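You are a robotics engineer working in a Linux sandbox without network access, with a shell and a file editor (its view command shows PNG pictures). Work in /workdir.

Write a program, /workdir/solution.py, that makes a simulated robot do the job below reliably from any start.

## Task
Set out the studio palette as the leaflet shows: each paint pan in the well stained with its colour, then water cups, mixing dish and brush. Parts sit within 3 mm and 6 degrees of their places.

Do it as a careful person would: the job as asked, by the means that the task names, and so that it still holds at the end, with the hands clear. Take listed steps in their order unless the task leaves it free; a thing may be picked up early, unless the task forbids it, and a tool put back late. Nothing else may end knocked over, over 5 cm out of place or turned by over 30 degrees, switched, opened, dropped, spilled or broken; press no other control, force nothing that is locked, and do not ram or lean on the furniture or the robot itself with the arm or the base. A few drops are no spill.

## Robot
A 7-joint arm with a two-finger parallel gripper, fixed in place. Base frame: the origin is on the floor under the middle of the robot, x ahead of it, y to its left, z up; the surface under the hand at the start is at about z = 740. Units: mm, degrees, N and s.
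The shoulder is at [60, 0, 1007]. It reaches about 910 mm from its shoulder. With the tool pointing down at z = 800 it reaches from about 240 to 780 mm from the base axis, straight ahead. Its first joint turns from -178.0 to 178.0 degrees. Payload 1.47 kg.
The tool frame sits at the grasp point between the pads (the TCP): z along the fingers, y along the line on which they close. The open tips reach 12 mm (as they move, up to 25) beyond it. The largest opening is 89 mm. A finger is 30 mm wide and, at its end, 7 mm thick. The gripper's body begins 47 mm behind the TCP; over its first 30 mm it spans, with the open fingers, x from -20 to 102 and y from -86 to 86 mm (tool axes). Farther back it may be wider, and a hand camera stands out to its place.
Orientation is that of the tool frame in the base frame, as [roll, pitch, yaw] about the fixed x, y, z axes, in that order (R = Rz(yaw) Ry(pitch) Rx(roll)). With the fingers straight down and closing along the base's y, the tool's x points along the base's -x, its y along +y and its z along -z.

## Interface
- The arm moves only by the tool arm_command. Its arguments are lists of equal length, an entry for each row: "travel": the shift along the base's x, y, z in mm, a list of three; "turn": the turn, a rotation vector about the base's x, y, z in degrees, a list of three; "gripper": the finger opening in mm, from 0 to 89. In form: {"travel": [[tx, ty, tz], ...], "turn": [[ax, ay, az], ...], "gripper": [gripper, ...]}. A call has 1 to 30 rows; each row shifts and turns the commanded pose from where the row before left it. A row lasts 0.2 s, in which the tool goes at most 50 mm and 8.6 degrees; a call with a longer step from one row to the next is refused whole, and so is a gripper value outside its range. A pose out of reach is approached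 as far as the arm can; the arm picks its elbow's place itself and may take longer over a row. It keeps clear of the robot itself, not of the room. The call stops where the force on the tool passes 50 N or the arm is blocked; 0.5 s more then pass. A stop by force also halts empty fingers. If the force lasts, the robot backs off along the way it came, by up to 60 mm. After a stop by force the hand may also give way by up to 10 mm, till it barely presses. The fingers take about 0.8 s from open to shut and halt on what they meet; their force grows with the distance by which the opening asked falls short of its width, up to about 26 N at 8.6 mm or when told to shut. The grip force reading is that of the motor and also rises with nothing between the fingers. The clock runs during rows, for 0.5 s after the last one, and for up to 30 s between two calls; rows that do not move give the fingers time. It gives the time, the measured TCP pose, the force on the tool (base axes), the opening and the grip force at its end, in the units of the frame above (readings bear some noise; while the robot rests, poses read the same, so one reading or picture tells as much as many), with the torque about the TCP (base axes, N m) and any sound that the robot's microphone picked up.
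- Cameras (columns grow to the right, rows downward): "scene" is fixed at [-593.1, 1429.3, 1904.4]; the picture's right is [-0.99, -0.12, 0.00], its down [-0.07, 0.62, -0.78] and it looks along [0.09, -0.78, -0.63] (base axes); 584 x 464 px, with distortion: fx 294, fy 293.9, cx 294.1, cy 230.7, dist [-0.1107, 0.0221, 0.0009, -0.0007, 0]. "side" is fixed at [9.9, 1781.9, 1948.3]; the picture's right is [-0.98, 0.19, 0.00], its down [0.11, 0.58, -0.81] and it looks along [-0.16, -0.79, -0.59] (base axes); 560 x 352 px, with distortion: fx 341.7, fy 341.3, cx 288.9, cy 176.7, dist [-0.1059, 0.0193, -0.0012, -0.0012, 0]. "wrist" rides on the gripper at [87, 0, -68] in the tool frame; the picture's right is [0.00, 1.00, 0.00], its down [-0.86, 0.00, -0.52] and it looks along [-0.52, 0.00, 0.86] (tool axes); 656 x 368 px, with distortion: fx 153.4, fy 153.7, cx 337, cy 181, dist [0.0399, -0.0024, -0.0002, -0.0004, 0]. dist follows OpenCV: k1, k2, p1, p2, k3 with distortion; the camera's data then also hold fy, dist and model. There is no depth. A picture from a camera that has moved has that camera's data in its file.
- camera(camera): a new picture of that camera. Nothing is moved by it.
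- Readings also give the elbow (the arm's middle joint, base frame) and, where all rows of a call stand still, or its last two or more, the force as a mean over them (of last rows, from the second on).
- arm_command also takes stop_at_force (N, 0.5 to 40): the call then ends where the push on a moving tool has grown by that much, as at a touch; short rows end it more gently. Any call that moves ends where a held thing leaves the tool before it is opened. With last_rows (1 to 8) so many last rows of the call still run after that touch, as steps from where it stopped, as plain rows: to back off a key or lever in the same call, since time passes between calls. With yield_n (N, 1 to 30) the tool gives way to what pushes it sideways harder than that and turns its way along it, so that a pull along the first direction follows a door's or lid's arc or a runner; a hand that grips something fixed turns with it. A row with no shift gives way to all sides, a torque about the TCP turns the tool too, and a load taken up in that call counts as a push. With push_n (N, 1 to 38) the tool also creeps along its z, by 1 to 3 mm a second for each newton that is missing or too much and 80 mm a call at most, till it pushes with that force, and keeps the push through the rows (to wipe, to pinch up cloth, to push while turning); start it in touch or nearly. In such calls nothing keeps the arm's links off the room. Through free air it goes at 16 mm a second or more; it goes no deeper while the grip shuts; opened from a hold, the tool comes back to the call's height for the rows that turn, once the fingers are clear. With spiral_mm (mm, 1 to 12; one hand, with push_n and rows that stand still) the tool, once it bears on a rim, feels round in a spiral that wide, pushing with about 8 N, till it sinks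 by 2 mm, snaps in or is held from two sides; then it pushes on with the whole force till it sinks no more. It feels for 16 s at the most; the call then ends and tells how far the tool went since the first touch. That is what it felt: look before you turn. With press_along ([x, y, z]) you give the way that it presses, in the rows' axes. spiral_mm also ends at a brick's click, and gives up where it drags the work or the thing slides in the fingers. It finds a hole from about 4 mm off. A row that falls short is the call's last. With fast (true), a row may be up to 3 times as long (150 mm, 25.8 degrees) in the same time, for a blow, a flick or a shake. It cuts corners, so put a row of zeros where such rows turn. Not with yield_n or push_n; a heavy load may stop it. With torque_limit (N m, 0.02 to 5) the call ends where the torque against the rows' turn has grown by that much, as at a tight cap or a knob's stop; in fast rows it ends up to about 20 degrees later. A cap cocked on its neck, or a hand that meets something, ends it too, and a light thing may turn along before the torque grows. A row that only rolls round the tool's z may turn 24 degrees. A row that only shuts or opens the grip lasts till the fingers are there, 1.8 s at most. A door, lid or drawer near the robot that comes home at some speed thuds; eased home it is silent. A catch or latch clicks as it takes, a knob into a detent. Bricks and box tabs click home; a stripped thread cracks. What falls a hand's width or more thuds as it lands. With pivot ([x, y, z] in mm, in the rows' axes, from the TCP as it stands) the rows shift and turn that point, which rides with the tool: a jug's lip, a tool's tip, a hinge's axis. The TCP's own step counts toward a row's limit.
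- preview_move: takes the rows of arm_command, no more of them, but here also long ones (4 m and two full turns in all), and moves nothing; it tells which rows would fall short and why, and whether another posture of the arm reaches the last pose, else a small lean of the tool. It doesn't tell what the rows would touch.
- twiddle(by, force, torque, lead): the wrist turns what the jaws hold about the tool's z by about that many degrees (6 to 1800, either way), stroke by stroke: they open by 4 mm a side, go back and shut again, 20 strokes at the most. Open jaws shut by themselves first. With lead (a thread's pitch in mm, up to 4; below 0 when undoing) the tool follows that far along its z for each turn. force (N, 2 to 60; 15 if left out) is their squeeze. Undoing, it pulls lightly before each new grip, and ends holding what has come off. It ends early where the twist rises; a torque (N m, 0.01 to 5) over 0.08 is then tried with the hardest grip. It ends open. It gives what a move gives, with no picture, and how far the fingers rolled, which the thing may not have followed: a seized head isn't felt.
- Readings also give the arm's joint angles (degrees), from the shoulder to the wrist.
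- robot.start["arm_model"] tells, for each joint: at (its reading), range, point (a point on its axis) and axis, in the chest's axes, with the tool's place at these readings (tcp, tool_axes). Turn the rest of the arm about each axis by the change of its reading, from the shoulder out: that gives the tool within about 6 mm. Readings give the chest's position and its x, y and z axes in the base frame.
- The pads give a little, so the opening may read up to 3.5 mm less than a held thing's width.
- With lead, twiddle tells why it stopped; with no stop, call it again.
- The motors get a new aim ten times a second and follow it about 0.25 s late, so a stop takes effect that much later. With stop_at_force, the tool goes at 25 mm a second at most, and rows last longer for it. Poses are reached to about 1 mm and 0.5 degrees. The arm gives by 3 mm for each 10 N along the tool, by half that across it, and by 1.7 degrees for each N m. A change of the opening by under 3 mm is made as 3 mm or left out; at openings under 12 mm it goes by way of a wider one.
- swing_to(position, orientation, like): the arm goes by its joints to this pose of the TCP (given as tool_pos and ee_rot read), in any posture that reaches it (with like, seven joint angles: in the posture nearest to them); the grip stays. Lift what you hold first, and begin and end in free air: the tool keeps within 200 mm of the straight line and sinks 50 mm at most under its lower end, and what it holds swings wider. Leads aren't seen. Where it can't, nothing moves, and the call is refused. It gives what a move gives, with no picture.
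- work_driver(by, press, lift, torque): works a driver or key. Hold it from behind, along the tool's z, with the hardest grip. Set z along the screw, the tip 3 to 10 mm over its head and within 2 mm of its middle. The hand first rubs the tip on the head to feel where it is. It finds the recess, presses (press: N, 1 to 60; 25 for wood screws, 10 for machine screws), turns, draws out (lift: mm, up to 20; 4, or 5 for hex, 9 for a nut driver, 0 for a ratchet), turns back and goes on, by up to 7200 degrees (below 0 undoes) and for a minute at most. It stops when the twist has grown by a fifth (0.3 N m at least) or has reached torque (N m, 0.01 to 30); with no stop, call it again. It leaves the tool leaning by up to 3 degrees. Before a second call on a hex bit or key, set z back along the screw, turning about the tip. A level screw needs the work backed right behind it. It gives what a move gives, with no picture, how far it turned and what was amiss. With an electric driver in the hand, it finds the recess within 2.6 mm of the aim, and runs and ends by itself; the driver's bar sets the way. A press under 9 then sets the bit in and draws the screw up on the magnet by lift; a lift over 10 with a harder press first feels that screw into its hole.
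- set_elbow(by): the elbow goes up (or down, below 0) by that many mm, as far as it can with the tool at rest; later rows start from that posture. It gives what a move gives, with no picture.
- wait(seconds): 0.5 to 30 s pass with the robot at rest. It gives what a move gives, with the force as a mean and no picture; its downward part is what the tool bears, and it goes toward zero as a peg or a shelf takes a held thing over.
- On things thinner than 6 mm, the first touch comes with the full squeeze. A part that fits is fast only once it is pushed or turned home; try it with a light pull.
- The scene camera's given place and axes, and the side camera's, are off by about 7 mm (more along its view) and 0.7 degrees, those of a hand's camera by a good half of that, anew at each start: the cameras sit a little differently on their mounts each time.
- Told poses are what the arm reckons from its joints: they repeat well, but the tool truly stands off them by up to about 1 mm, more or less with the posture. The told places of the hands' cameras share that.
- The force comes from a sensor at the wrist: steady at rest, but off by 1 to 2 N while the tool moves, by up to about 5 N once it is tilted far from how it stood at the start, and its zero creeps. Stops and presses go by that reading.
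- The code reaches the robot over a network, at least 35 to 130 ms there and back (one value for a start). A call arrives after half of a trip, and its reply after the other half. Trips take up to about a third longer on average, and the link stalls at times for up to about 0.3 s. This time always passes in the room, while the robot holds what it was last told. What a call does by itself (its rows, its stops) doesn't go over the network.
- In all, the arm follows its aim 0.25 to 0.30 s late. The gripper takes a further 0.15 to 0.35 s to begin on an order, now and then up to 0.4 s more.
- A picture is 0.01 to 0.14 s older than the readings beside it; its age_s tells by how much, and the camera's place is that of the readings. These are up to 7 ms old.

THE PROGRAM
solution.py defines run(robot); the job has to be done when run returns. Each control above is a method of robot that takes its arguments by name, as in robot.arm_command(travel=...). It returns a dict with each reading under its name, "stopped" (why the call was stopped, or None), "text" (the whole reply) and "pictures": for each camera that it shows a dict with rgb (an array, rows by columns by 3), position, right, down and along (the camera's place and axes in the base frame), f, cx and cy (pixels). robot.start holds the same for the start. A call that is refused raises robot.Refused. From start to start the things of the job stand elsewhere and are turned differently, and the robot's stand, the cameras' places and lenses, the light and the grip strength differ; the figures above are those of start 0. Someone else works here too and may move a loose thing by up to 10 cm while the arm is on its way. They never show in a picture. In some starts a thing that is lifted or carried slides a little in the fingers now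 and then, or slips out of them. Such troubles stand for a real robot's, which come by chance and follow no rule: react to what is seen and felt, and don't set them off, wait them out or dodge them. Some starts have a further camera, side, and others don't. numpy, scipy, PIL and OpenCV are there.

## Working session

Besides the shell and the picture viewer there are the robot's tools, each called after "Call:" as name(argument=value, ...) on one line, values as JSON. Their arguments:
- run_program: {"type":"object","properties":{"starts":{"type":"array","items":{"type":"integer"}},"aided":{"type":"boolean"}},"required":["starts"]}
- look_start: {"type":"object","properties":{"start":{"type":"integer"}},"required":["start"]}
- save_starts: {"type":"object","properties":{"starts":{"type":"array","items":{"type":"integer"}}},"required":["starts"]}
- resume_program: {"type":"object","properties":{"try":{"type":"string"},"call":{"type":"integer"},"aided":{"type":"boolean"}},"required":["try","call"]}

Start 0 reads:
time: 0.0
tool_pos: [394.3, -178.1, 1075.2]
ee_rot: [-180.0, 0.0, -180.0]
contact_force: [0.0, 0.0, 0.0]
wrist_torque: [0.0, 0.0, 0.0]
width: 88.8
gripper_force: 0.0
joint angles: [-38.8, -19.7, 8.9, 118.7, 3.0, 80.8, 149.1]
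elbow: [25.9, 38.1, 1300.1]
chest position: [0.1, -0.1, 1006.9]
chest axes: [[1.0, 0.0, 0.0], [0.0, 1.0, 0.0], [0.0, 0.0, 1.0]]
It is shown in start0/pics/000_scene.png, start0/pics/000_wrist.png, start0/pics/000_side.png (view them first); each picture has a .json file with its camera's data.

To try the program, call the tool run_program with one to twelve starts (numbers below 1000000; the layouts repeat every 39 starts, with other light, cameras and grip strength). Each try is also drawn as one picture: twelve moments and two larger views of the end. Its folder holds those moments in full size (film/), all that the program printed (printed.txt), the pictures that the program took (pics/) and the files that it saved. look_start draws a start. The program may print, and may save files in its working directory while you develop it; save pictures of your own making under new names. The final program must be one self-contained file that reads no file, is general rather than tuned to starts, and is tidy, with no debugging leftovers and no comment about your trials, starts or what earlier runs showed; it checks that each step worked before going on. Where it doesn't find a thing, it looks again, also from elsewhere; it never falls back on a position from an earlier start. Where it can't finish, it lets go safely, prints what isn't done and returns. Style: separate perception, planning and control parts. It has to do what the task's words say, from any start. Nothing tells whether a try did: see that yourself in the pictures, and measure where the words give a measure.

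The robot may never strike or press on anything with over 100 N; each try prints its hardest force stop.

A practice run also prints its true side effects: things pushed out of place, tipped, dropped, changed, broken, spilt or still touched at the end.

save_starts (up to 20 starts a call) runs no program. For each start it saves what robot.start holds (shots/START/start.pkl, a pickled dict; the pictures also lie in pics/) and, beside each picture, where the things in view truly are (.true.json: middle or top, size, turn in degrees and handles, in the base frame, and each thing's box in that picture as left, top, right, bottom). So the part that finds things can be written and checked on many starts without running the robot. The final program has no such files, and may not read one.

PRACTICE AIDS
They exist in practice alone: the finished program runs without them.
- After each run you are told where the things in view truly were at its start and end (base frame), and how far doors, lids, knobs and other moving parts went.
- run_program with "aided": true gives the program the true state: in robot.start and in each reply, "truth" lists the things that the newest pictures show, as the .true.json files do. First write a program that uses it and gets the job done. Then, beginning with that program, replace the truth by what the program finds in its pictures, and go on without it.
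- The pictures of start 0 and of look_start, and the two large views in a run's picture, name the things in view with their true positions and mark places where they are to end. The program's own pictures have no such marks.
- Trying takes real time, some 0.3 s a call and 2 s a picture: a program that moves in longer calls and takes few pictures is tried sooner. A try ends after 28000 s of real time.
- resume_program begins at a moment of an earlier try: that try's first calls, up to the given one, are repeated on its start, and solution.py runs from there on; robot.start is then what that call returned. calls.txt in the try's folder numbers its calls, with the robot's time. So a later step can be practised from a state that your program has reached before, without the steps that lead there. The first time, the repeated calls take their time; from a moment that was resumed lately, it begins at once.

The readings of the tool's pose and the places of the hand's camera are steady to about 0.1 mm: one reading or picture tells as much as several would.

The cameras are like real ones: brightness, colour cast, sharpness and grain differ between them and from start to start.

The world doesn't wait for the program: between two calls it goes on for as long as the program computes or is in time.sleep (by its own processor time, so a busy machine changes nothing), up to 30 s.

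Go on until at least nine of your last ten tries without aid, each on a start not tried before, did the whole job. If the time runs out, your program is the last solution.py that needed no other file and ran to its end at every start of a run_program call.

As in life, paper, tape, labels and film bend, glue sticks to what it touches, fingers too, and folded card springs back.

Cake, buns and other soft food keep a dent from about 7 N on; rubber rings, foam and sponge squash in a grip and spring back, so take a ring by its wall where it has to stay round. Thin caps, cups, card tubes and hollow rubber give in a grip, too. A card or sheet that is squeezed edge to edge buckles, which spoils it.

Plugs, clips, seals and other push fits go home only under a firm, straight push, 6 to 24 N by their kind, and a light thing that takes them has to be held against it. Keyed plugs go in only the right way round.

```bash
cd /workdir; ls -laR . | head -50; cat start0/pics/*.json; nproc; free -g; python3 -c "import cv2,scipy,numpy;print(cv2.__version__,scipy.__version__,numpy.__version__)"
```

```text
.:
total 16
drwxr-xr-x  4 agent agent 4096 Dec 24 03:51 .
drwxr-xr-x 22 root  root  4096 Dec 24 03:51 ..
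drwxr-xr-x  2 agent agent 4096 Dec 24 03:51 pics
drwxr-xr-x  3 agent agent 4096 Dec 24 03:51 start0

./pics:
total 8
drwxr-xr-x 2 agent agent 4096 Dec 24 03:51 .
drwxr-xr-x 4 agent agent 4096 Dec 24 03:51 ..

./start0:
total 12
drwxr-xr-x 3 agent agent 4096 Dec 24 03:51 .
drwxr-xr-x 4 agent agent 4096 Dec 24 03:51 ..
drwxr-xr-x 2 agent agent 4096 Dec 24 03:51 pics

./start0/pics:
total 1044
drwxr-xr-x 2 agent agent   4096 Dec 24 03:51 .
drwxr-xr-x 3 agent agent   4096 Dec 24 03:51 ..
-rw-r--r-- 1 agent agent    278 Jan  1  1970 000_scene.json
-rw-r--r-- 1 agent agent 360885 Jan  1  1970 000_scene.png
-rw-r--r-- 1 agent agent    274 Jan  1  1970 000_side.json
-rw-r--r-- 1 agent agent 317492 Jan  1  1970 000_side.png
-rw-r--r-- 1 agent agent    275 Jan  1  1970 000_wrist.json
-rw-r--r-- 1 agent agent 363744 Jan  1  1970 000_wrist.png
{"position": [-593.1, 1429.3, 1904.4], "right": [-0.9931, -0.1172, 0.0], "down": [-0.0733, 0.6208, -0.7805], "along": [0.0915, -0.7751, -0.6251], "f": 294.0, "cx": 294.1, "cy": 230.7, "fy": 293.9, "dist": [-0.1107, 0.0221, 0.0009, -0.0007, 0], "model": "radial", "age_s": 0.058}{"position": [9.9, 1781.9, 1948.3], "right": [-0.9814, 0.1919, 0.0], "down": [0.1128, 0.577, -0.8089], "along": [-0.1552, -0.7939, -0.5879], "f": 341.7, "cx": 288.9, "cy": 176.7, "fy": 341.3, "dist": [-0.1059, 0.0193, -0.0012, -0.0012, 0], "model": "radial", "age_s": 0.105}{"position": [309.7, -177.8, 1143.6], "right": [-0.0003, 1.0, 0.0007], "down": [0.8547, -0.0001, 0.5191], "along": [0.5191, 0.0008, -0.8547], "f": 153.4, "cx": 337.0, "cy": 181.0, "fy": 153.7, "dist": [0.0399, -0.0024, -0.0002, -0.0004, 0], "model": "radial", "age_s": 0.026}2
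               total        used        free      shared  buff/cache   available
Mem:               3           0           3           0           0           3
Swap:              0           0           0
4.12.0 1.16.1 2.3.5
```

View /workdir/start0/pics/000_scene.png

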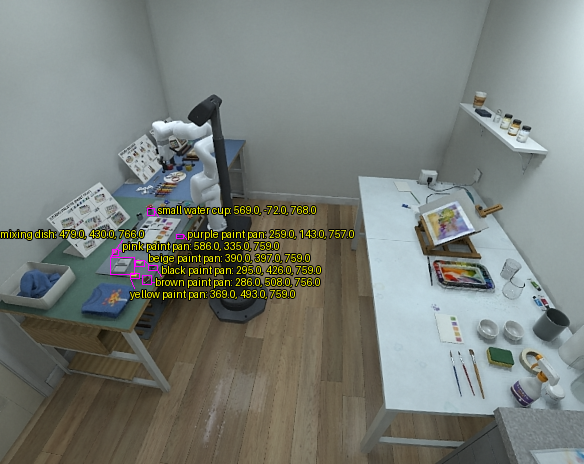

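View /workdir/start0/pics/000_wrist.png

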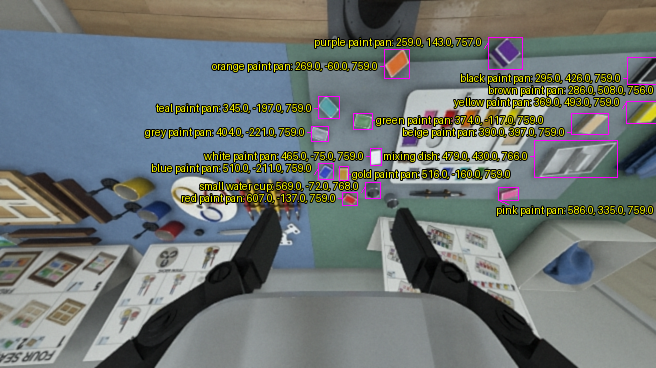

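View /workdir/start0/pics/000_side.png

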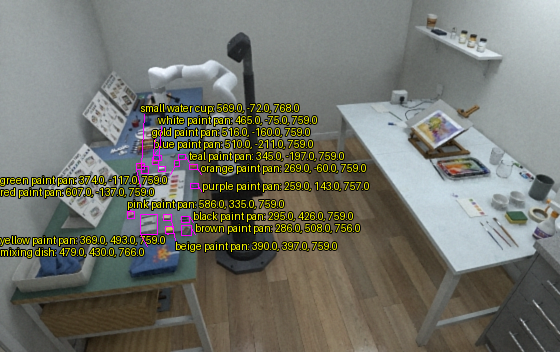

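Call:
save_starts(starts=[0,1,2,3,4,5,6,7,8,9,10,11,12,13,14,15,16,17,18,19])

```text
shots/0: start.pkl, pics/000_scene.true.json, pics/000_wrist.true.json, pics/000_side.true.json
shots/1: start.pkl, pics/000_scene.true.json, pics/000_wrist.true.json, pics/000_side.true.json
shots/2: start.pkl, pics/000_scene.true.json, pics/000_wrist.true.json, pics/000_side.true.json
shots/3: start.pkl, pics/000_scene.true.json, pics/000_wrist.true.json, pics/000_side.true.json
shots/4: start.pkl, pics/000_scene.true.json, pics/000_wrist.true.json, pics/000_side.true.json
shots/5: start.pkl, pics/000_scene.true.json, pics/000_wrist.true.json, pics/000_side.true.json
shots/6: start.pkl, pics/000_scene.true.json, pics/000_wrist.true.json, pics/000_side.true.json
shots/7: start.pkl, pics/000_scene.true.json, pics/000_wrist.true.json, pics/000_side.true.json
shots/8: start.pkl, pics/000_scene.true.json, pics/000_wrist.true.json, pics/000_side.true.json
shots/9: start.pkl, pics/000_scene.true.json, pics/000_wrist.true.json, pics/000_side.true.json
shots/10: start.pkl, pics/000_scene.true.json, pics/000_wrist.true.json, pics/000_side.true.json
shots/11: start.pkl, pics/000_scene.true.json, pics/000_wrist.true.json, pics/000_side.true.json
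shots/12: start.pkl, pics/000_scene.true.json, pics/000_wrist.true.json, pics/000_side.true.json
shots/13: start.pkl, pics/000_scene.true.json, pics/000_wrist.true.json, pics/000_side.true.json
shots/14: start.pkl, pics/000_scene.true.json, pics/000_wrist.true.json, pics/000_side.true.json
shots/15: start.pkl, pics/000_scene.true.json, pics/000_wrist.true.json, pics/000_side.true.json
shots/16: start.pkl, pics/000_scene.true.json, pics/000_wrist.true.json, pics/000_side.true.json
shots/17: start.pkl, pics/000_scene.true.json, pics/000_wrist.true.json, pics/000_side.true.json
shots/18: start.pkl, pics/000_scene.true.json, pics/000_wrist.true.json, pics/000_side.true.json
shots/19: start.pkl, pics/000_scene.true.json, pics/000_wrist.true.json, pics/000_side.true.json
```

Call:
look_start(start=1)

```text
time: 0.0
tool_pos: [488.5, -23.4, 1083.6]
ee_rot: [180.0, 0.0, -180.0]
contact_force: [0.0, 0.0, 0.0]
wrist_torque: [0.0, 0.0, 0.0]
width: 88.7
gripper_force: 0.1
joint angles: [84.9, -37.0, -64.2, 106.1, -32.8, 91.7, -155.0]
elbow: [93.0, -161.9, 1255.0]
chest position: [0.1, 0.1, 1007.0]
chest axes: [[1.0, 0.0, 0.0], [0.0, 1.0, 0.0], [0.0, 0.0, 1.0]]
pictures: runs/002_start1/pics/000_scene.png, runs/002_start1/pics/000_wrist.png, runs/002_start1/pics/000_side.png
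```

```bash
cd /workdir; ls -R shots/0; python3 - <<'E'
import json,pickle
for c in ['wrist','scene','side']:
    d=json.load(open(f'shots/0/pics/000_{c}.true.json'))
    print(c,type(d))
    if isinstance(d,dict):
        for k,v in d.items():
            if isinstance(v,list):
                for x in v: print('  ',k,x)
            else: print(k,v)
    else:
        for x in d: print('  ',x)
s=pickle.load(open('shots/0/start.pkl','rb'))
for k,v in s.items():
    if k!='pictures': print(k,':',v)
print({k:(list(v.keys())) for k,v in s['pictures'].items()})
E
```

```text
shots/0:
pics
start.pkl

shots/0/pics:
000_scene.json
000_scene.png
000_scene.true.json
000_side.json
000_side.png
000_side.true.json
000_wrist.json
000_wrist.png
000_wrist.true.json
wrist <class 'dict'>
time_s 0.0
   things {'name': 'green paint pan', 'centre': [374.0, -117.0, 759.0], 'size': [26.0, 38.0, 16.0], 'yaw': -11.0, 'tilt': 0, 'foot_top_z': [751.0, 767.0], 'box': [353, 113, 372, 129]}
   things {'name': 'teal paint pan', 'centre': [345.0, -197.0, 759.0], 'size': [26.0, 38.0, 16.0], 'yaw': 137.0, 'tilt': 0, 'foot_top_z': [751.0, 767.0], 'box': [318, 96, 339, 118]}
   things {'name': 'blue paint pan', 'centre': [510.0, -211.0, 759.0], 'size': [26.0, 38.0, 16.0], 'yaw': -123.0, 'tilt': 0, 'foot_top_z': [751.0, 767.0], 'box': [318, 163, 333, 179]}
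   things {'name': 'black paint pan', 'centre': [295.0, 426.0, 759.0], 'size': [26.0, 38.0, 16.0], 'yaw': 88.0, 'tilt': 0, 'foot_top_z': [751.0, 767.0], 'box': [627, 57, 677, 84]}
   things {'name': 'grey paint pan', 'centre': [404.0, -221.0, 759.0], 'size': [26.0, 38.0, 16.0], 'yaw': -17.0, 'tilt': 0, 'foot_top_z': [751.0, 767.0], 'box': [311, 126, 328, 141]}
   things {'name': 'brown paint pan', 'centre': [286.0, 508.0, 756.0], 'size': [26.0, 38.0, 16.0], 'yaw': 143.0, 'tilt': 26, 'foot_top_z': [739.0, 773.0], 'box': [680, 60, 695, 78]}
   things {'name': 'purple paint pan', 'centre': [259.0, 143.0, 757.0], 'size': [26.0, 38.0, 16.0], 'yaw': 129.0, 'tilt': 30, 'foot_top_z': [739.0, 775.0], 'box': [488, 37, 522, 69]}
   things {'name': 'pink paint pan', 'centre': [586.0, 335.0, 759.0], 'size': [26.0, 38.0, 16.0], 'yaw': 26.0, 'tilt': 0, 'foot_top_z': [751.0, 767.0], 'box': [498, 187, 518, 200]}
   things {'name': 'red paint pan', 'centre': [607.0, -137.0, 759.0], 'size': [26.0, 38.0, 16.0], 'yaw': 146.0, 'tilt': 0, 'foot_top_z': [751.0, 767.0], 'box': [342, 192, 357, 205]}
   things {'name': 'orange paint pan', 'centre': [269.0, -60.0, 759.0], 'size': [26.0, 38.0, 16.0], 'yaw': -141.0, 'tilt': 0, 'foot_top_z': [751.0, 767.0], 'box': [384, 49, 409, 78]}
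   things {'name': 'gold paint pan', 'centre': [516.0, -160.0, 759.0], 'size': [26.0, 38.0, 16.0], 'yaw': -90.0, 'tilt': 0, 'foot_top_z': [751.0, 767.0], 'box': [339, 166, 348, 180]}
   things {'name': 'yellow paint pan', 'centre': [369.0, 493.0, 759.0], 'size': [26.0, 38.0, 16.0], 'yaw': -86.0, 'tilt': 0, 'foot_top_z': [751.0, 767.0], 'box': [626, 101, 669, 123]}
   things {'name': 'beige paint pan', 'centre': [390.0, 397.0, 759.0], 'size': [26.0, 38.0, 16.0], 'yaw': -99.0, 'tilt': 0, 'foot_top_z': [751.0, 767.0], 'box': [571, 113, 608, 134]}
   things {'name': 'white paint pan', 'centre': [465.0, -75.0, 759.0], 'size': [26.0, 38.0, 16.0], 'yaw': -81.0, 'tilt': 0, 'foot_top_z': [751.0, 767.0], 'box': [370, 148, 381, 165]}
   things {'name': 'mixing dish', 'centre': [479.0, 430.0, 766.0], 'size': [116.0, 80.0, 30.0], 'yaw': -83.0, 'tilt': 0, 'foot_top_z': [751.0, 781.0], 'handles': [[479.0, 430.0, 774.0]], 'box': [534, 140, 617, 177]}
   things {'name': 'small water cup', 'centre': [569.0, -72.0, 768.0], 'size': [38.0, 38.0, 34.0], 'yaw': 162.0, 'tilt': 0, 'foot_top_z': [751.0, 785.0], 'box': [365, 182, 380, 198]}
scene <class 'dict'>
time_s 0.0
   things {'name': 'green paint pan', 'centre': [374.0, -117.0, 759.0], 'size': [26.0, 38.0, 16.0], 'yaw': -11.0, 'tilt': 0, 'foot_top_z': [751.0, 767.0]}
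   things {'name': 'teal paint pan', 'centre': [345.0, -197.0, 759.0], 'size': [26.0, 38.0, 16.0], 'yaw': 137.0, 'tilt': 0, 'foot_top_z': [751.0, 767.0]}
   things {'name': 'blue paint pan', 'centre': [510.0, -211.0, 759.0], 'size': [26.0, 38.0, 16.0], 'yaw': -123.0, 'tilt': 0, 'foot_top_z': [751.0, 767.0]}
   things {'name': 'black paint pan', 'centre': [295.0, 426.0, 759.0], 'size': [26.0, 38.0, 16.0], 'yaw': 88.0, 'tilt': 0, 'foot_top_z': [751.0, 767.0], 'box': [148, 265, 157, 270]}
   things {'name': 'grey paint pan', 'centre': [404.0, -221.0, 759.0], 'size': [26.0, 38.0, 16.0], 'yaw': -17.0, 'tilt': 0, 'foot_top_z': [751.0, 767.0]}
   things {'name': 'brown paint pan', 'centre': [286.0, 508.0, 756.0], 'size': [26.0, 38.0, 16.0], 'yaw': 143.0, 'tilt': 26, 'foot_top_z': [739.0, 773.0], 'box': [142, 275, 151, 284]}
   things {'name': 'purple paint pan', 'centre': [259.0, 143.0, 757.0], 'size': [26.0, 38.0, 16.0], 'yaw': 129.0, 'tilt': 30, 'foot_top_z': [739.0, 775.0], 'box': [176, 234, 183, 238]}
   things {'name': 'pink paint pan', 'centre': [586.0, 335.0, 759.0], 'size': [26.0, 38.0, 16.0], 'yaw': 26.0, 'tilt': 0, 'foot_top_z': [751.0, 767.0], 'box': [112, 249, 118, 255]}
   things {'name': 'red paint pan', 'centre': [607.0, -137.0, 759.0], 'size': [26.0, 38.0, 16.0], 'yaw': 146.0, 'tilt': 0, 'foot_top_z': [751.0, 767.0]}
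   things {'name': 'orange paint pan', 'centre': [269.0, -60.0, 759.0], 'size': [26.0, 38.0, 16.0], 'yaw': -141.0, 'tilt': 0, 'foot_top_z': [751.0, 767.0]}
   things {'name': 'gold paint pan', 'centre': [516.0, -160.0, 759.0], 'size': [26.0, 38.0, 16.0], 'yaw': -90.0, 'tilt': 0, 'foot_top_z': [751.0, 767.0]}
   things {'name': 'yellow paint pan', 'centre': [369.0, 493.0, 759.0], 'size': [26.0, 38.0, 16.0], 'yaw': -86.0, 'tilt': 0, 'foot_top_z': [751.0, 767.0], 'box': [130, 273, 139, 278]}
   things {'name': 'beige paint pan', 'centre': [390.0, 397.0, 759.0], 'size': [26.0, 38.0, 16.0], 'yaw': -99.0, 'tilt': 0, 'foot_top_z': [751.0, 767.0], 'box': [135, 260, 144, 266]}
   things {'name': 'white paint pan', 'centre': [465.0, -75.0, 759.0], 'size': [26.0, 38.0, 16.0], 'yaw': -81.0, 'tilt': 0, 'foot_top_z': [751.0, 767.0]}
   things {'name': 'mixing dish', 'centre': [479.0, 430.0, 766.0], 'size': [116.0, 80.0, 30.0], 'yaw': -83.0, 'tilt': 0, 'foot_top_z': [751.0, 781.0], 'handles': [[479.0, 430.0, 774.0]], 'box': [110, 257, 134, 274]}
   things {'name': 'small water cup', 'centre': [569.0, -72.0, 768.0], 'size': [38.0, 38.0, 34.0], 'yaw': 162.0, 'tilt': 0, 'foot_top_z': [751.0, 785.0], 'box': [147, 208, 154, 215]}
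side <class 'dict'>
time_s 0.0
   things {'name': 'green paint pan', 'centre': [374.0, -117.0, 759.0], 'size': [26.0, 38.0, 16.0], 'yaw': -11.0, 'tilt': 0, 'foot_top_z': [751.0, 767.0], 'box': [174, 160, 179, 166]}
   things {'name': 'teal paint pan', 'centre': [345.0, -197.0, 759.0], 'size': [26.0, 38.0, 16.0], 'yaw': 137.0, 'tilt': 0, 'foot_top_z': [751.0, 767.0], 'box': [178, 154, 185, 159]}
   things {'name': 'blue paint pan', 'centre': [510.0, -211.0, 759.0], 'size': [26.0, 38.0, 16.0], 'yaw': -123.0, 'tilt': 0, 'foot_top_z': [751.0, 767.0], 'box': [153, 155, 161, 160]}
   things {'name': 'black paint pan', 'centre': [295.0, 426.0, 759.0], 'size': [26.0, 38.0, 16.0], 'yaw': 88.0, 'tilt': 0, 'foot_top_z': [751.0, 767.0], 'box': [181, 216, 189, 222]}
   things {'name': 'grey paint pan', 'centre': [404.0, -221.0, 759.0], 'size': [26.0, 38.0, 16.0], 'yaw': -17.0, 'tilt': 0, 'foot_top_z': [751.0, 767.0]}
   things {'name': 'brown paint pan', 'centre': [286.0, 508.0, 756.0], 'size': [26.0, 38.0, 16.0], 'yaw': 143.0, 'tilt': 26, 'foot_top_z': [739.0, 773.0], 'box': [181, 225, 191, 235]}
   things {'name': 'purple paint pan', 'centre': [259.0, 143.0, 757.0], 'size': [26.0, 38.0, 16.0], 'yaw': 129.0, 'tilt': 30, 'foot_top_z': [739.0, 775.0], 'box': [190, 183, 198, 188]}
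   things {'name': 'pink paint pan', 'centre': [586.0, 335.0, 759.0], 'size': [26.0, 38.0, 16.0], 'yaw': 26.0, 'tilt': 0, 'foot_top_z': [751.0, 767.0], 'box': [127, 211, 134, 218]}
   things {'name': 'red paint pan', 'centre': [607.0, -137.0, 759.0], 'size': [26.0, 38.0, 16.0], 'yaw': 146.0, 'tilt': 0, 'foot_top_z': [751.0, 767.0], 'box': [136, 163, 144, 169]}
   things {'name': 'orange paint pan', 'centre': [269.0, -60.0, 759.0], 'size': [26.0, 38.0, 16.0], 'yaw': -141.0, 'tilt': 0, 'foot_top_z': [751.0, 767.0], 'box': [189, 164, 197, 169]}
   things {'name': 'gold paint pan', 'centre': [516.0, -160.0, 759.0], 'size': [26.0, 38.0, 16.0], 'yaw': -90.0, 'tilt': 0, 'foot_top_z': [751.0, 767.0], 'box': [152, 160, 158, 164]}
   things {'name': 'yellow paint pan', 'centre': [369.0, 493.0, 759.0], 'size': [26.0, 38.0, 16.0], 'yaw': -86.0, 'tilt': 0, 'foot_top_z': [751.0, 767.0], 'box': [165, 226, 173, 233]}
   things {'name': 'beige paint pan', 'centre': [390.0, 397.0, 759.0], 'size': [26.0, 38.0, 16.0], 'yaw': -99.0, 'tilt': 0, 'foot_top_z': [751.0, 767.0], 'box': [163, 214, 171, 220]}
   things {'name': 'white paint pan', 'centre': [465.0, -75.0, 759.0], 'size': [26.0, 38.0, 16.0], 'yaw': -81.0, 'tilt': 0, 'foot_top_z': [751.0, 767.0], 'box': [158, 166, 165, 171]}
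   things {'name': 'mixing dish', 'centre': [479.0, 430.0, 766.0], 'size': [116.0, 80.0, 30.0], 'yaw': -83.0, 'tilt': 0, 'foot_top_z': [751.0, 781.0], 'handles': [[479.0, 430.0, 774.0]], 'box': [140, 214, 157, 234]}
   things {'name': 'small water cup', 'centre': [569.0, -72.0, 768.0], 'size': [38.0, 38.0, 34.0], 'yaw': 162.0, 'tilt': 0, 'foot_top_z': [751.0, 785.0], 'box': [141, 166, 148, 173]}
stopped : None
text : time: 0.0
tool_pos: [394.3, -178.1, 1075.2]
ee_rot: [-180.0, 0.0, -180.0]
contact_force: [0.0, 0.0, 0.0]
wrist_torque: [0.0, 0.0, 0.0]
width: 88.8
gripper_force: 0.0
joint angles: [-38.8, -19.7, 8.9, 118.7, 3.0, 80.8, 149.1]
elbow: [25.9, 38.1, 1300.1]
chest position: [0.1, -0.1, 1006.9]
chest axes: [[1.0, 0.0, 0.0], [0.0, 1.0, 0.0], [0.0, 0.0, 1.0]]
time : 0.0
tool_pos : [394.3, -178.1, 1075.2]
ee_rot : [-180.0, 0.0, -180.0]
contact_force : [0.0, 0.0, 0.0]
wrist_torque : [0.0, 0.0, 0.0]
width : 88.8
gripper_force : 0.0
joint angles : [-38.8, -19.7, 8.9, 118.7, 3.0, 80.8, 149.1]
elbow : [25.9, 38.1, 1300.1]
chest position : [0.1, -0.1, 1006.9]
chest axes : [[1.0, 0.0, 0.0], [0.0, 1.0, 0.0], [0.0, 0.0, 1.0]]
arm_model : {'at': [-38.83, -19.67, 8.91, 118.67, 3.03, 80.76, 149.05], 'range': [[-175.0, 175.0], [-116.0, 118.0], [-175.0, 175.0], [-3.0, 181.0], [-175.0, 175.0], [-95.0, 178.0], [-175.0, 175.0]], 'point': [[60.0, 0.0, 0.0], [60.0, 0.0, 0.0], [-16.8, 61.8, 275.9], [26.3, 37.5, 293.4], [329.1, -139.0, 314.9], [329.1, -139.0, 314.9], [394.3, -178.1, 218.0]], 'axis': [[0.0, 0.0, 1.0], [0.627, 0.779, 0.0], [-0.2622, 0.211, 0.9417], [0.5059, 0.861, -0.0521], [0.8468, -0.5072, -0.16], [0.5139, 0.8579, 0.0001], [0.0005, -0.0002, -1.0]], 'slides': [False, False, False, False, False, False, False], 'tcp': [394.4, -178.1, 68.2], 'tool_axes': [[-1.0, -0.0005, -0.0005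], [-0.0005, 1.0, -0.0002], [0.0005, -0.0002, -1.0]]}
{'scene': ['position', 'right', 'down', 'along', 'f', 'cx', 'cy', 'fy', 'dist', 'model', 'age_s', 'rgb'], 'wrist': ['position', 'right', 'down', 'along', 'f', 'cx', 'cy', 'fy', 'dist', 'model', 'age_s', 'rgb'], 'side': ['position', 'right', 'down', 'along', 'f', 'cx', 'cy', 'fy', 'dist', 'model', 'age_s', 'rgb']}
```

View /workdir/runs/002_start1/pics/000_wrist.png

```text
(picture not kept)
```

```bash
cd /workdir; mkdir -p view; python3 - <<'E'
import cv2,numpy as np,pickle,json
ims=[]
for i in range(20):
    s=pickle.load(open(f'shots/{i}/start.pkl','rb'))
    print(i,s['tool_pos'],s['ee_rot'],{k:(v['rgb'].shape,v['f'],v['position']) for k,v in s['pictures'].items()})
    im=cv2.resize(s['pictures']['wrist']['rgb'][:,:,::-1],(656,368))
    cv2.putText(im,str(i),(5,20),0,0.7,(0,0,255),2)
    ims.append(im)
for k in range(2):
    cv2.imwrite(f'view/m{k}.png',np.vstack([np.hstack(ims[k*9+r*3:k*9+r*3+3]) for r in range(3)]))
s=pickle.load(open(f'shots/0/start.pkl','rb'))
cv2.imwrite('view/a.png',cv2.resize(s['pictures']['wrist']['rgb'][:,:,::-1],None,fx=3,fy=3,interpolation=cv2.INTER_CUBIC))
E
```

```text
0 [394.3, -178.1, 1075.2] [-180.0, 0.0, -180.0] {'scene': ((464, 584, 3), 294.0, array([-593.1, 1429.3, 1904.4])), 'wrist': ((368, 656, 3), 153.4, array([ 309.7, -177.8, 1143.6])), 'side': ((352, 560, 3), 341.7, array([   9.9, 1781.9, 1948.3]))}
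1 [488.5, -23.4, 1083.6] [180.0, 0.0, -180.0] {'scene': ((464, 584, 3), 295.2, array([-914.8,  752.9, 1930. ])), 'wrist': ((368, 656, 3), 153.4, array([ 400.2,  -23.1, 1151.8])), 'side': ((352, 560, 3), 315.2, array([ 937.2, -944.9, 1929.8]))}
2 [263.1, 431.2, 1048.6] [179.9, 0.1, -179.9] {'scene': ((464, 584, 3), 337.9, array([  492.3, -1230.9,  1949.1])), 'wrist': ((368, 656, 3), 153.4, array([ 175. ,  431.9, 1116.7])), 'side': ((352, 560, 3), 337.8, array([-1248.2,   997.5,  2166.9]))}
3 [474.5, 63.7, 1014.3] [180.0, 0.0, -180.0] {'scene': ((464, 584, 3), 324.5, array([  753.7, -1219.5,  1812. ])), 'wrist': ((368, 656, 3), 153.4, array([ 387.9,   62.2, 1082.6])), 'side': ((352, 560, 3), 439.6, array([-2051.4,   609.8,  2213.8]))}
4 [408.2, 56.7, 1031.5] [179.9, 0.0, -180.0] {'scene': ((464, 584, 3), 352.7, array([ 185.6, -748. , 2232.9])), 'wrist': ((368, 656, 3), 153.4, array([ 320.1,   56.5, 1099.9])), 'side': ((352, 560, 3), 334.0, array([  150. , -1449.4,  1362.7]))}
5 [271.0, 342.0, 1035.4] [180.0, 0.0, 180.0] {'scene': ((464, 584, 3), 331.8, array([1159.8, -768.7, 1479.4])), 'wrist': ((368, 656, 3), 153.4, array([ 182.9,  341.1, 1103.8])), 'side': ((352, 560, 3), 365.8, array([  339.4, -1623.1,  1480.3]))}
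6 [460.2, -52.0, 1030.8] [180.0, 0.0, -179.9] {'scene': ((464, 584, 3), 342.1, array([1202. , -606.2, 1706.1])), 'wrist': ((368, 656, 3), 153.4, array([ 372.1,  -52.9, 1099.5])), 'side': ((352, 560, 3), 317.9, array([ 821.5, -490. , 2189.8]))}
7 [390.0, 145.5, 990.6] [179.9, -0.1, 180.0] {'scene': ((464, 584, 3), 336.3, array([  393.7, -1362.1,  2079. ])), 'wrist': ((368, 656, 3), 153.4, array([ 302. ,  145.9, 1059.2])), 'side': ((352, 560, 3), 344.4, array([-876.1,  962.3, 2320.7]))}
8 [437.9, 163.3, 1053.3] [179.9, 0.0, 179.9] {'scene': ((464, 584, 3), 302.2, array([-967.6,  628.6, 2209.7])), 'wrist': ((368, 656, 3), 153.4, array([ 350.9,  161.7, 1121.7])), 'side': ((352, 560, 3), 348.9, array([-868.3, 1432.9, 2032.5]))}
9 [406.7, -136.6, 1062.6] [180.0, 0.1, -180.0] {'scene': ((464, 584, 3), 332.2, array([ 1093. , -1030.3,  1510.3])), 'wrist': ((368, 656, 3), 153.4, array([ 317.8, -134.8, 1130. ])), 'side': ((352, 560, 3), 386.0, array([1060.6, -877.7, 2305. ]))}
10 [455.2, 278.9, 999.9] [180.0, -0.1, 179.9] {'scene': ((464, 584, 3), 319.9, array([ 898.6, -791. , 1825. ])), 'wrist': ((368, 656, 3), 153.4, array([ 370.8,  277.7, 1068.4])), 'side': ((352, 560, 3), 293.4, array([-1140.7,   858.6,  1825.2]))}
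11 [378.7, 99.3, 1069.1] [180.0, 0.0, 180.0] {'scene': ((464, 584, 3), 365.1, array([  488.7, -1392.2,  1820.6])), 'wrist': ((368, 656, 3), 153.4, array([ 294.1,   99. , 1137.5])), 'side': ((352, 560, 3), 324.5, array([ 988.2, -530.6, 2032.1]))}
12 [87.4, 358.8, 1051.7] [-180.0, 0.0, -180.0] {'scene': ((464, 584, 3), 349.7, array([ 1117. , -1083.3,  1513.8])), 'wrist': ((368, 656, 3), 153.4, array([4.000e-01, 3.574e+02, 1.120e+03])), 'side': ((352, 560, 3), 321.4, array([ 852.7, -437.4, 2209.1]))}
13 [405.5, 347.5, 1034.9] [-180.0, 0.0, 180.0] {'scene': ((464, 584, 3), 332.5, array([  455.4, -1357.3,  1856.2])), 'wrist': ((368, 656, 3), 153.4, array([ 316.7,  347.4, 1103.5])), 'side': ((352, 560, 3), 340.3, array([-1151.4,  1146.2,  2056.6]))}
14 [199.1, -405.5, 1033.4] [179.9, 0.0, 180.0] {'scene': ((464, 584, 3), 392.4, array([  782.7, -1099. ,  1311.8])), 'wrist': ((368, 656, 3), 153.4, array([ 111.1, -403.9, 1101.6])), 'side': ((352, 560, 3), 337.9, array([ 283.4, -975.7, 2080.3]))}
15 [364.0, 130.6, 1017.8] [180.0, 0.0, 180.0] {'scene': ((464, 584, 3), 303.7, array([-1266.3,   475.4,  2044. ])), 'wrist': ((368, 656, 3), 153.4, array([ 278.8,  131.7, 1086.4])), 'side': ((352, 560, 3), 255.3, array([ 362.7,  904.1, 2042.9]))}
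16 [282.9, 300.3, 1044.4] [-180.0, 0.0, -180.0] {'scene': ((464, 584, 3), 350.4, array([  894.7, -1230.3,  1594.5])), 'wrist': ((368, 656, 3), 153.4, array([ 197.9,  301. , 1112.6])), 'side': ((352, 560, 3), 346.6, array([-1103. ,  1238.7,  1937.9]))}
17 [178.6, 446.3, 1041.5] [-180.0, 0.1, -179.8] {'scene': ((464, 584, 3), 337.5, array([ 937.7, -567.9, 1970.3])), 'wrist': ((368, 656, 3), 153.4, array([  90. ,  446.6, 1109.6])), 'side': ((352, 560, 3), 385.4, array([  855. , -1102.6,  2312. ]))}
18 [389.6, 249.7, 1049.3] [-180.0, 0.0, 180.0] {'scene': ((464, 584, 3), 350.2, array([1206.9, -995.8, 1363.8])), 'wrist': ((368, 656, 3), 153.4, array([ 303.2,  247.7, 1117.9])), 'side': ((352, 560, 3), 377.8, array([  954.2, -1119.5,  2310.6]))}
19 [408.8, -217.9, 1058.7] [179.9, 0.1, 179.9] {'scene': ((464, 584, 3), 397.2, array([   62.7, -1350.9,  2281. ])), 'wrist': ((368, 656, 3), 153.4, array([ 320.6, -218.5, 1127. ])), 'side': ((352, 560, 3), 356.1, array([ 244.3, 1319.3, 2280.8]))}
```

View /workdir/view/a.png

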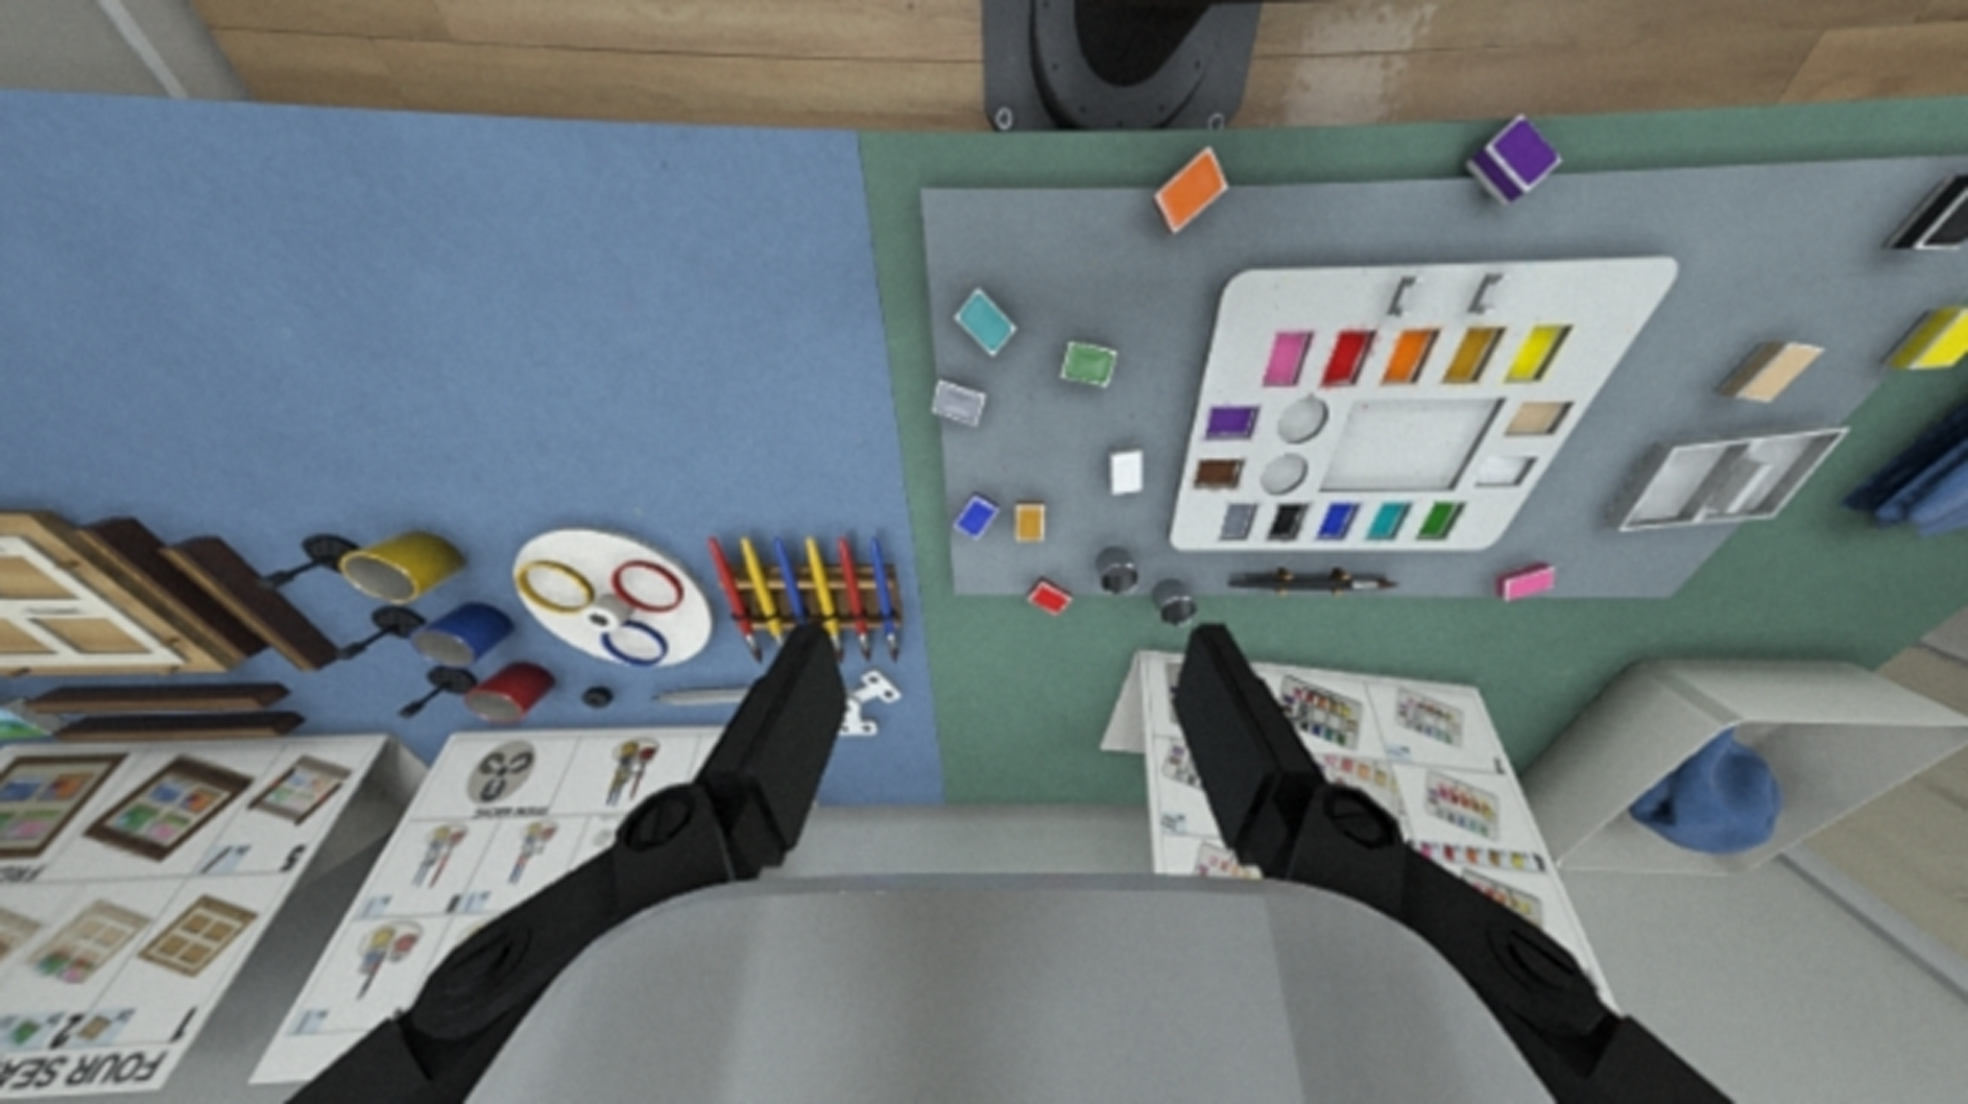

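View /workdir/view/m0.png

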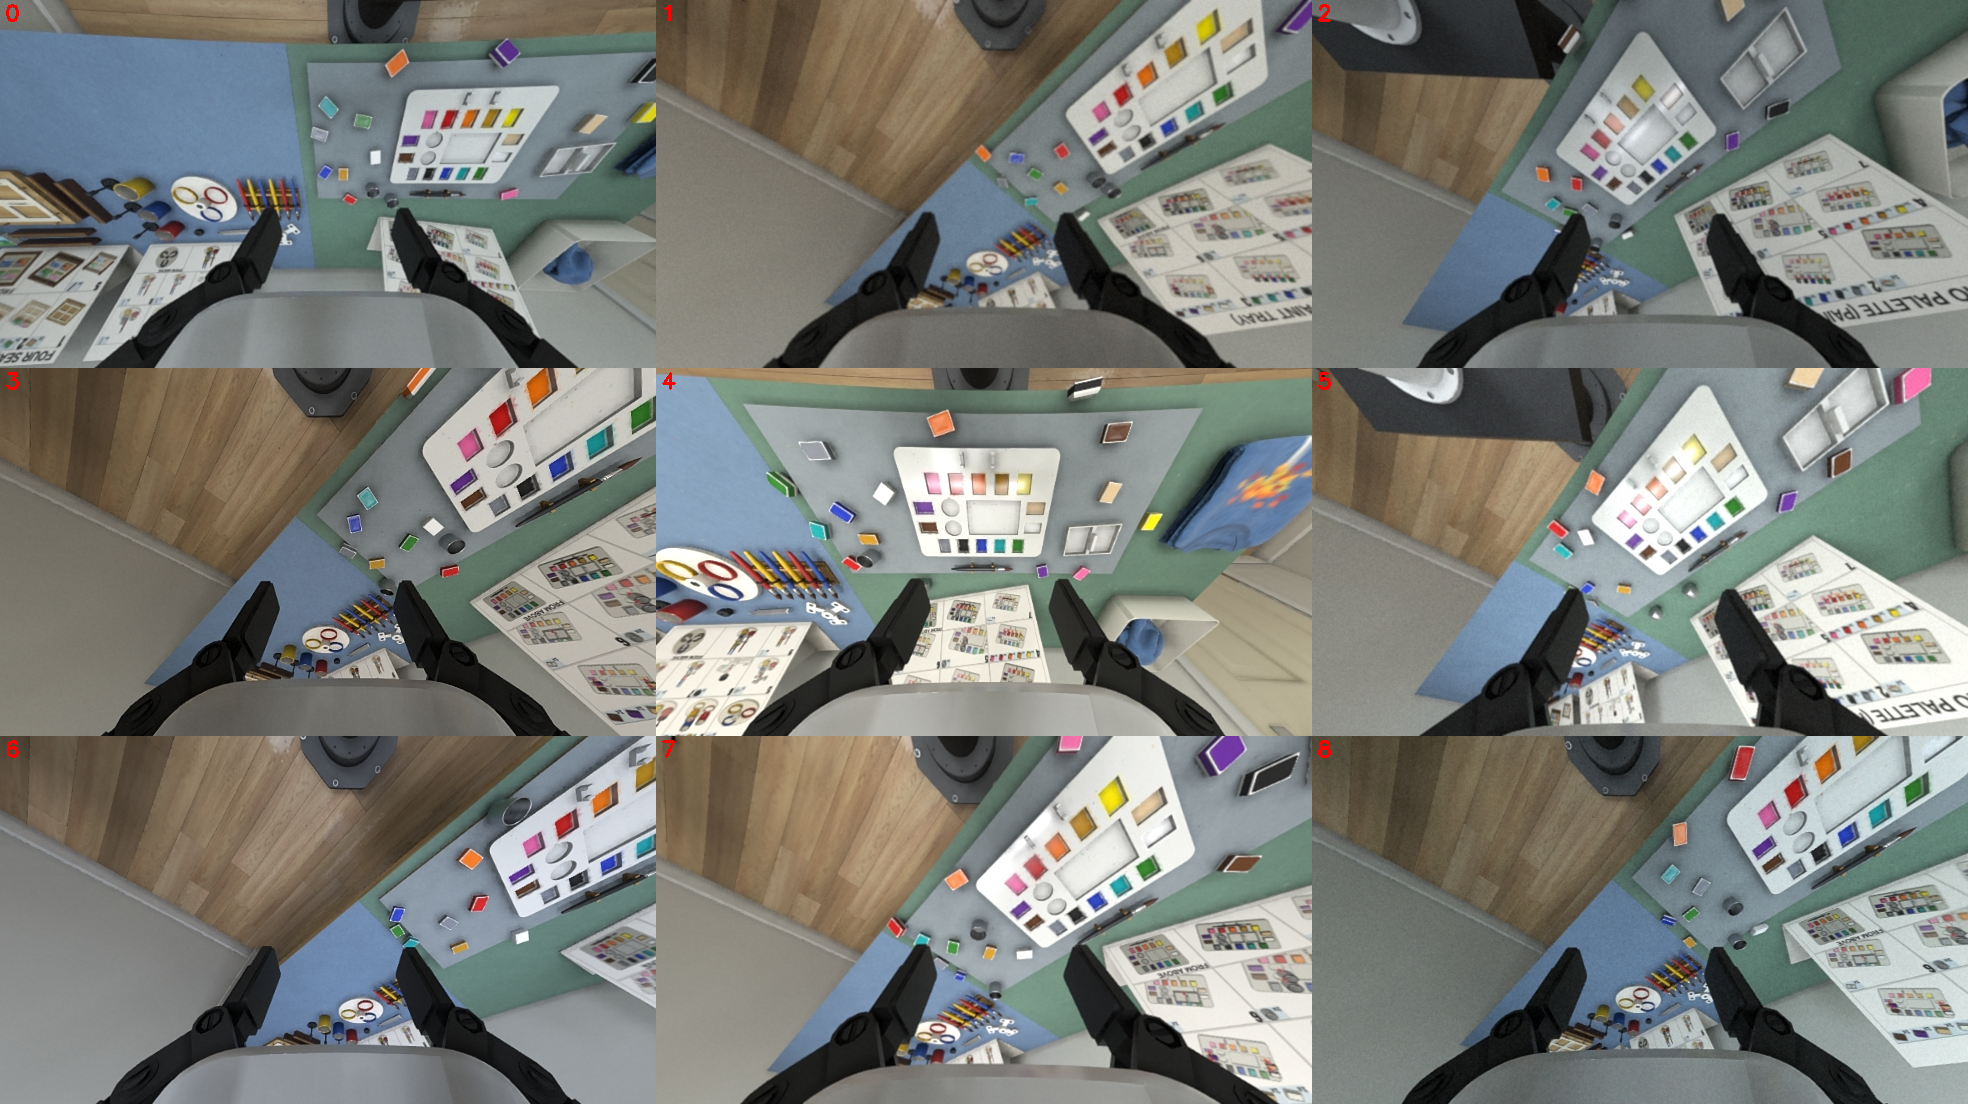

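View /workdir/view/m1.png

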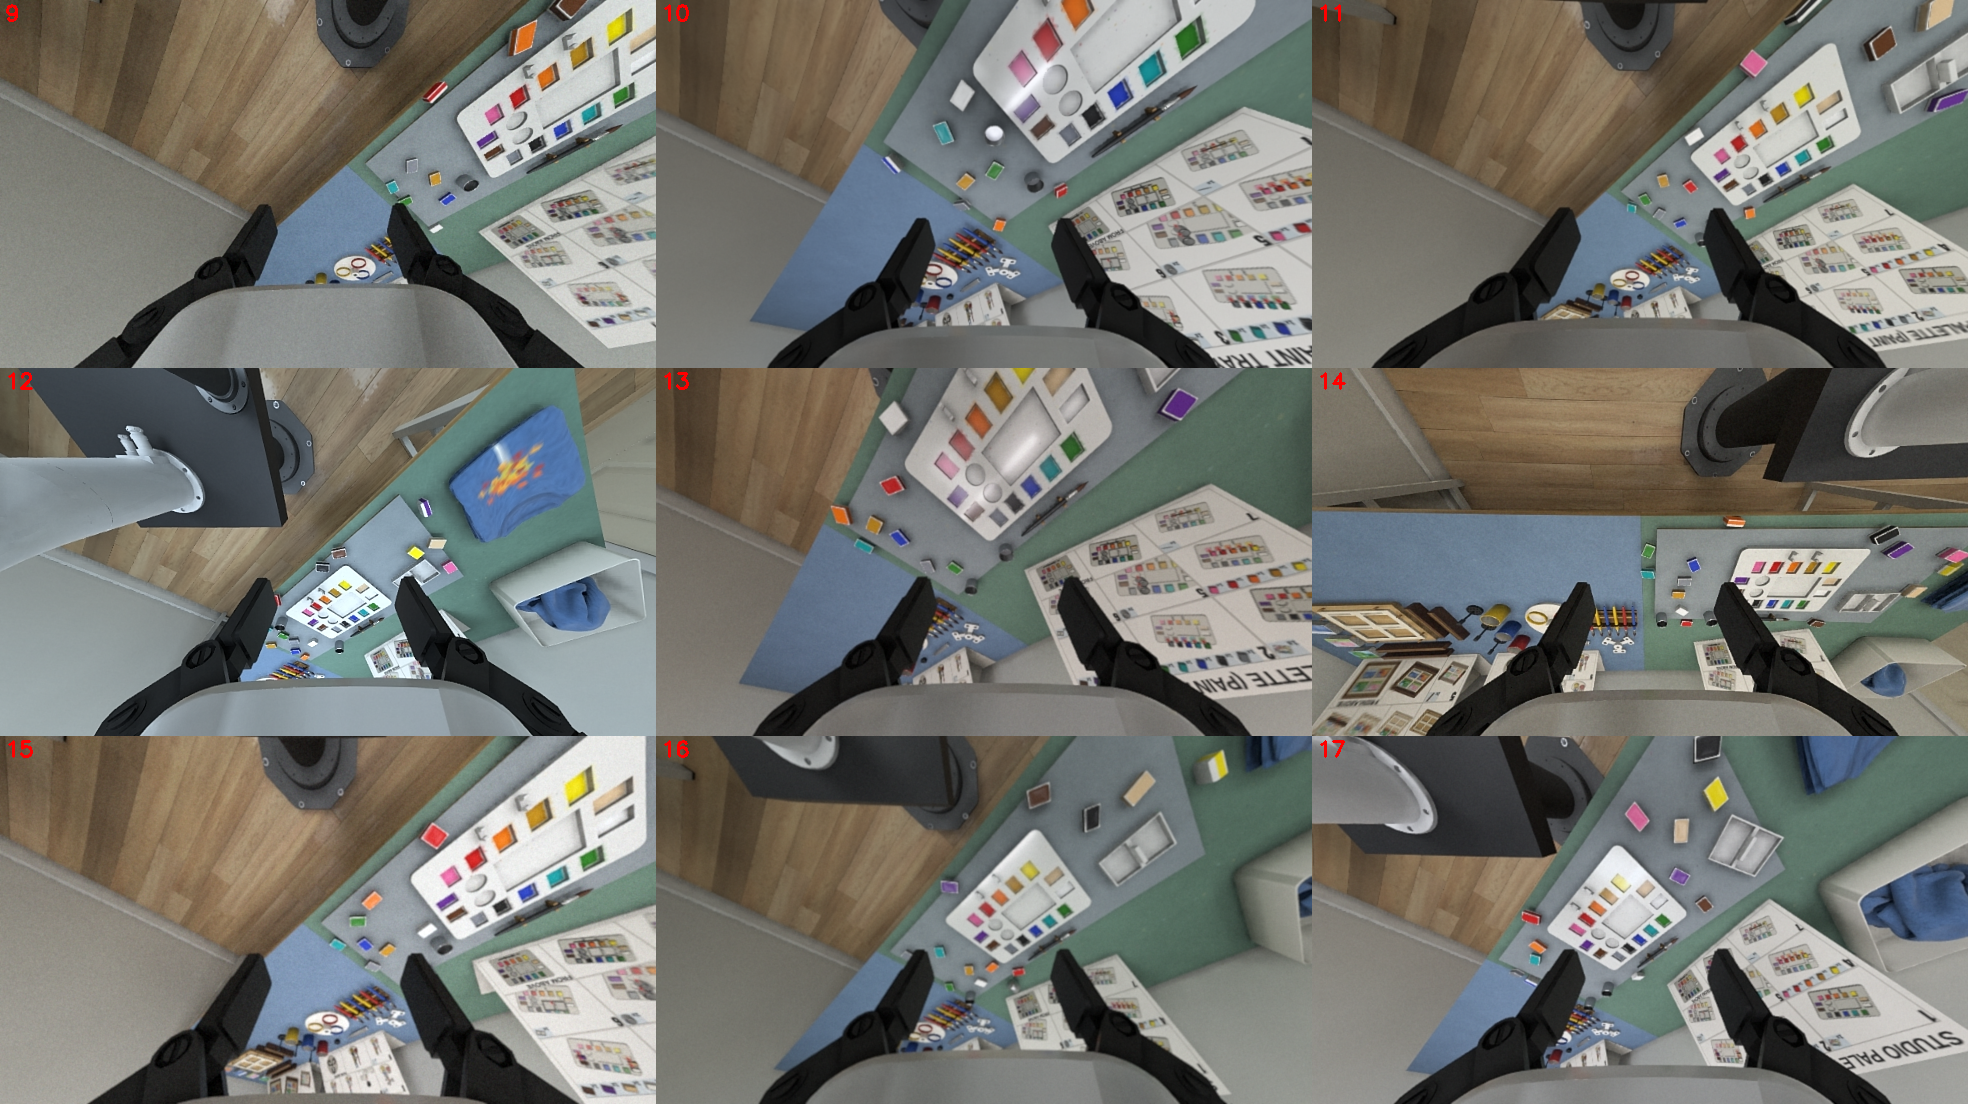

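Call:
save_starts(starts=[20,21,22,23,24,25,26,27,28,29,30,31,32,33,34,35,36,37,38])

```text
shots/20: start.pkl, pics/000_scene.true.json, pics/000_wrist.true.json, pics/000_side.true.json
shots/21: start.pkl, pics/000_scene.true.json, pics/000_wrist.true.json, pics/000_side.true.json
shots/22: start.pkl, pics/000_scene.true.json, pics/000_wrist.true.json, pics/000_side.true.json
shots/23: start.pkl, pics/000_scene.true.json, pics/000_wrist.true.json, pics/000_side.true.json
shots/24: start.pkl, pics/000_scene.true.json, pics/000_wrist.true.json, pics/000_side.true.json
shots/25: start.pkl, pics/000_scene.true.json, pics/000_wrist.true.json, pics/000_side.true.json
shots/26: start.pkl, pics/000_scene.true.json, pics/000_wrist.true.json, pics/000_side.true.json
shots/27: start.pkl, pics/000_scene.true.json, pics/000_wrist.true.json, pics/000_side.true.json
shots/28: start.pkl, pics/000_scene.true.json, pics/000_wrist.true.json, pics/000_side.true.json
shots/29: start.pkl, pics/000_scene.true.json, pics/000_wrist.true.json, pics/000_side.true.json
shots/30: start.pkl, pics/000_scene.true.json, pics/000_wrist.true.json, pics/000_side.true.json
shots/31: start.pkl, pics/000_scene.true.json, pics/000_wrist.true.json, pics/000_side.true.json
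shots/32: start.pkl, pics/000_scene.true.json, pics/000_wrist.true.json, pics/000_side.true.json
shots/33: start.pkl, pics/000_scene.true.json, pics/000_wrist.true.json, pics/000_side.true.json
shots/34: start.pkl, pics/000_scene.true.json, pics/000_wrist.true.json, pics/000_side.true.json
shots/35: start.pkl, pics/000_scene.true.json, pics/000_wrist.true.json, pics/000_side.true.json
shots/36: start.pkl, pics/000_scene.true.json, pics/000_wrist.true.json, pics/000_side.true.json
shots/37: start.pkl, pics/000_scene.true.json, pics/000_wrist.true.json, pics/000_side.true.json
shots/38: start.pkl, pics/000_scene.true.json, pics/000_wrist.true.json, pics/000_side.true.json
```

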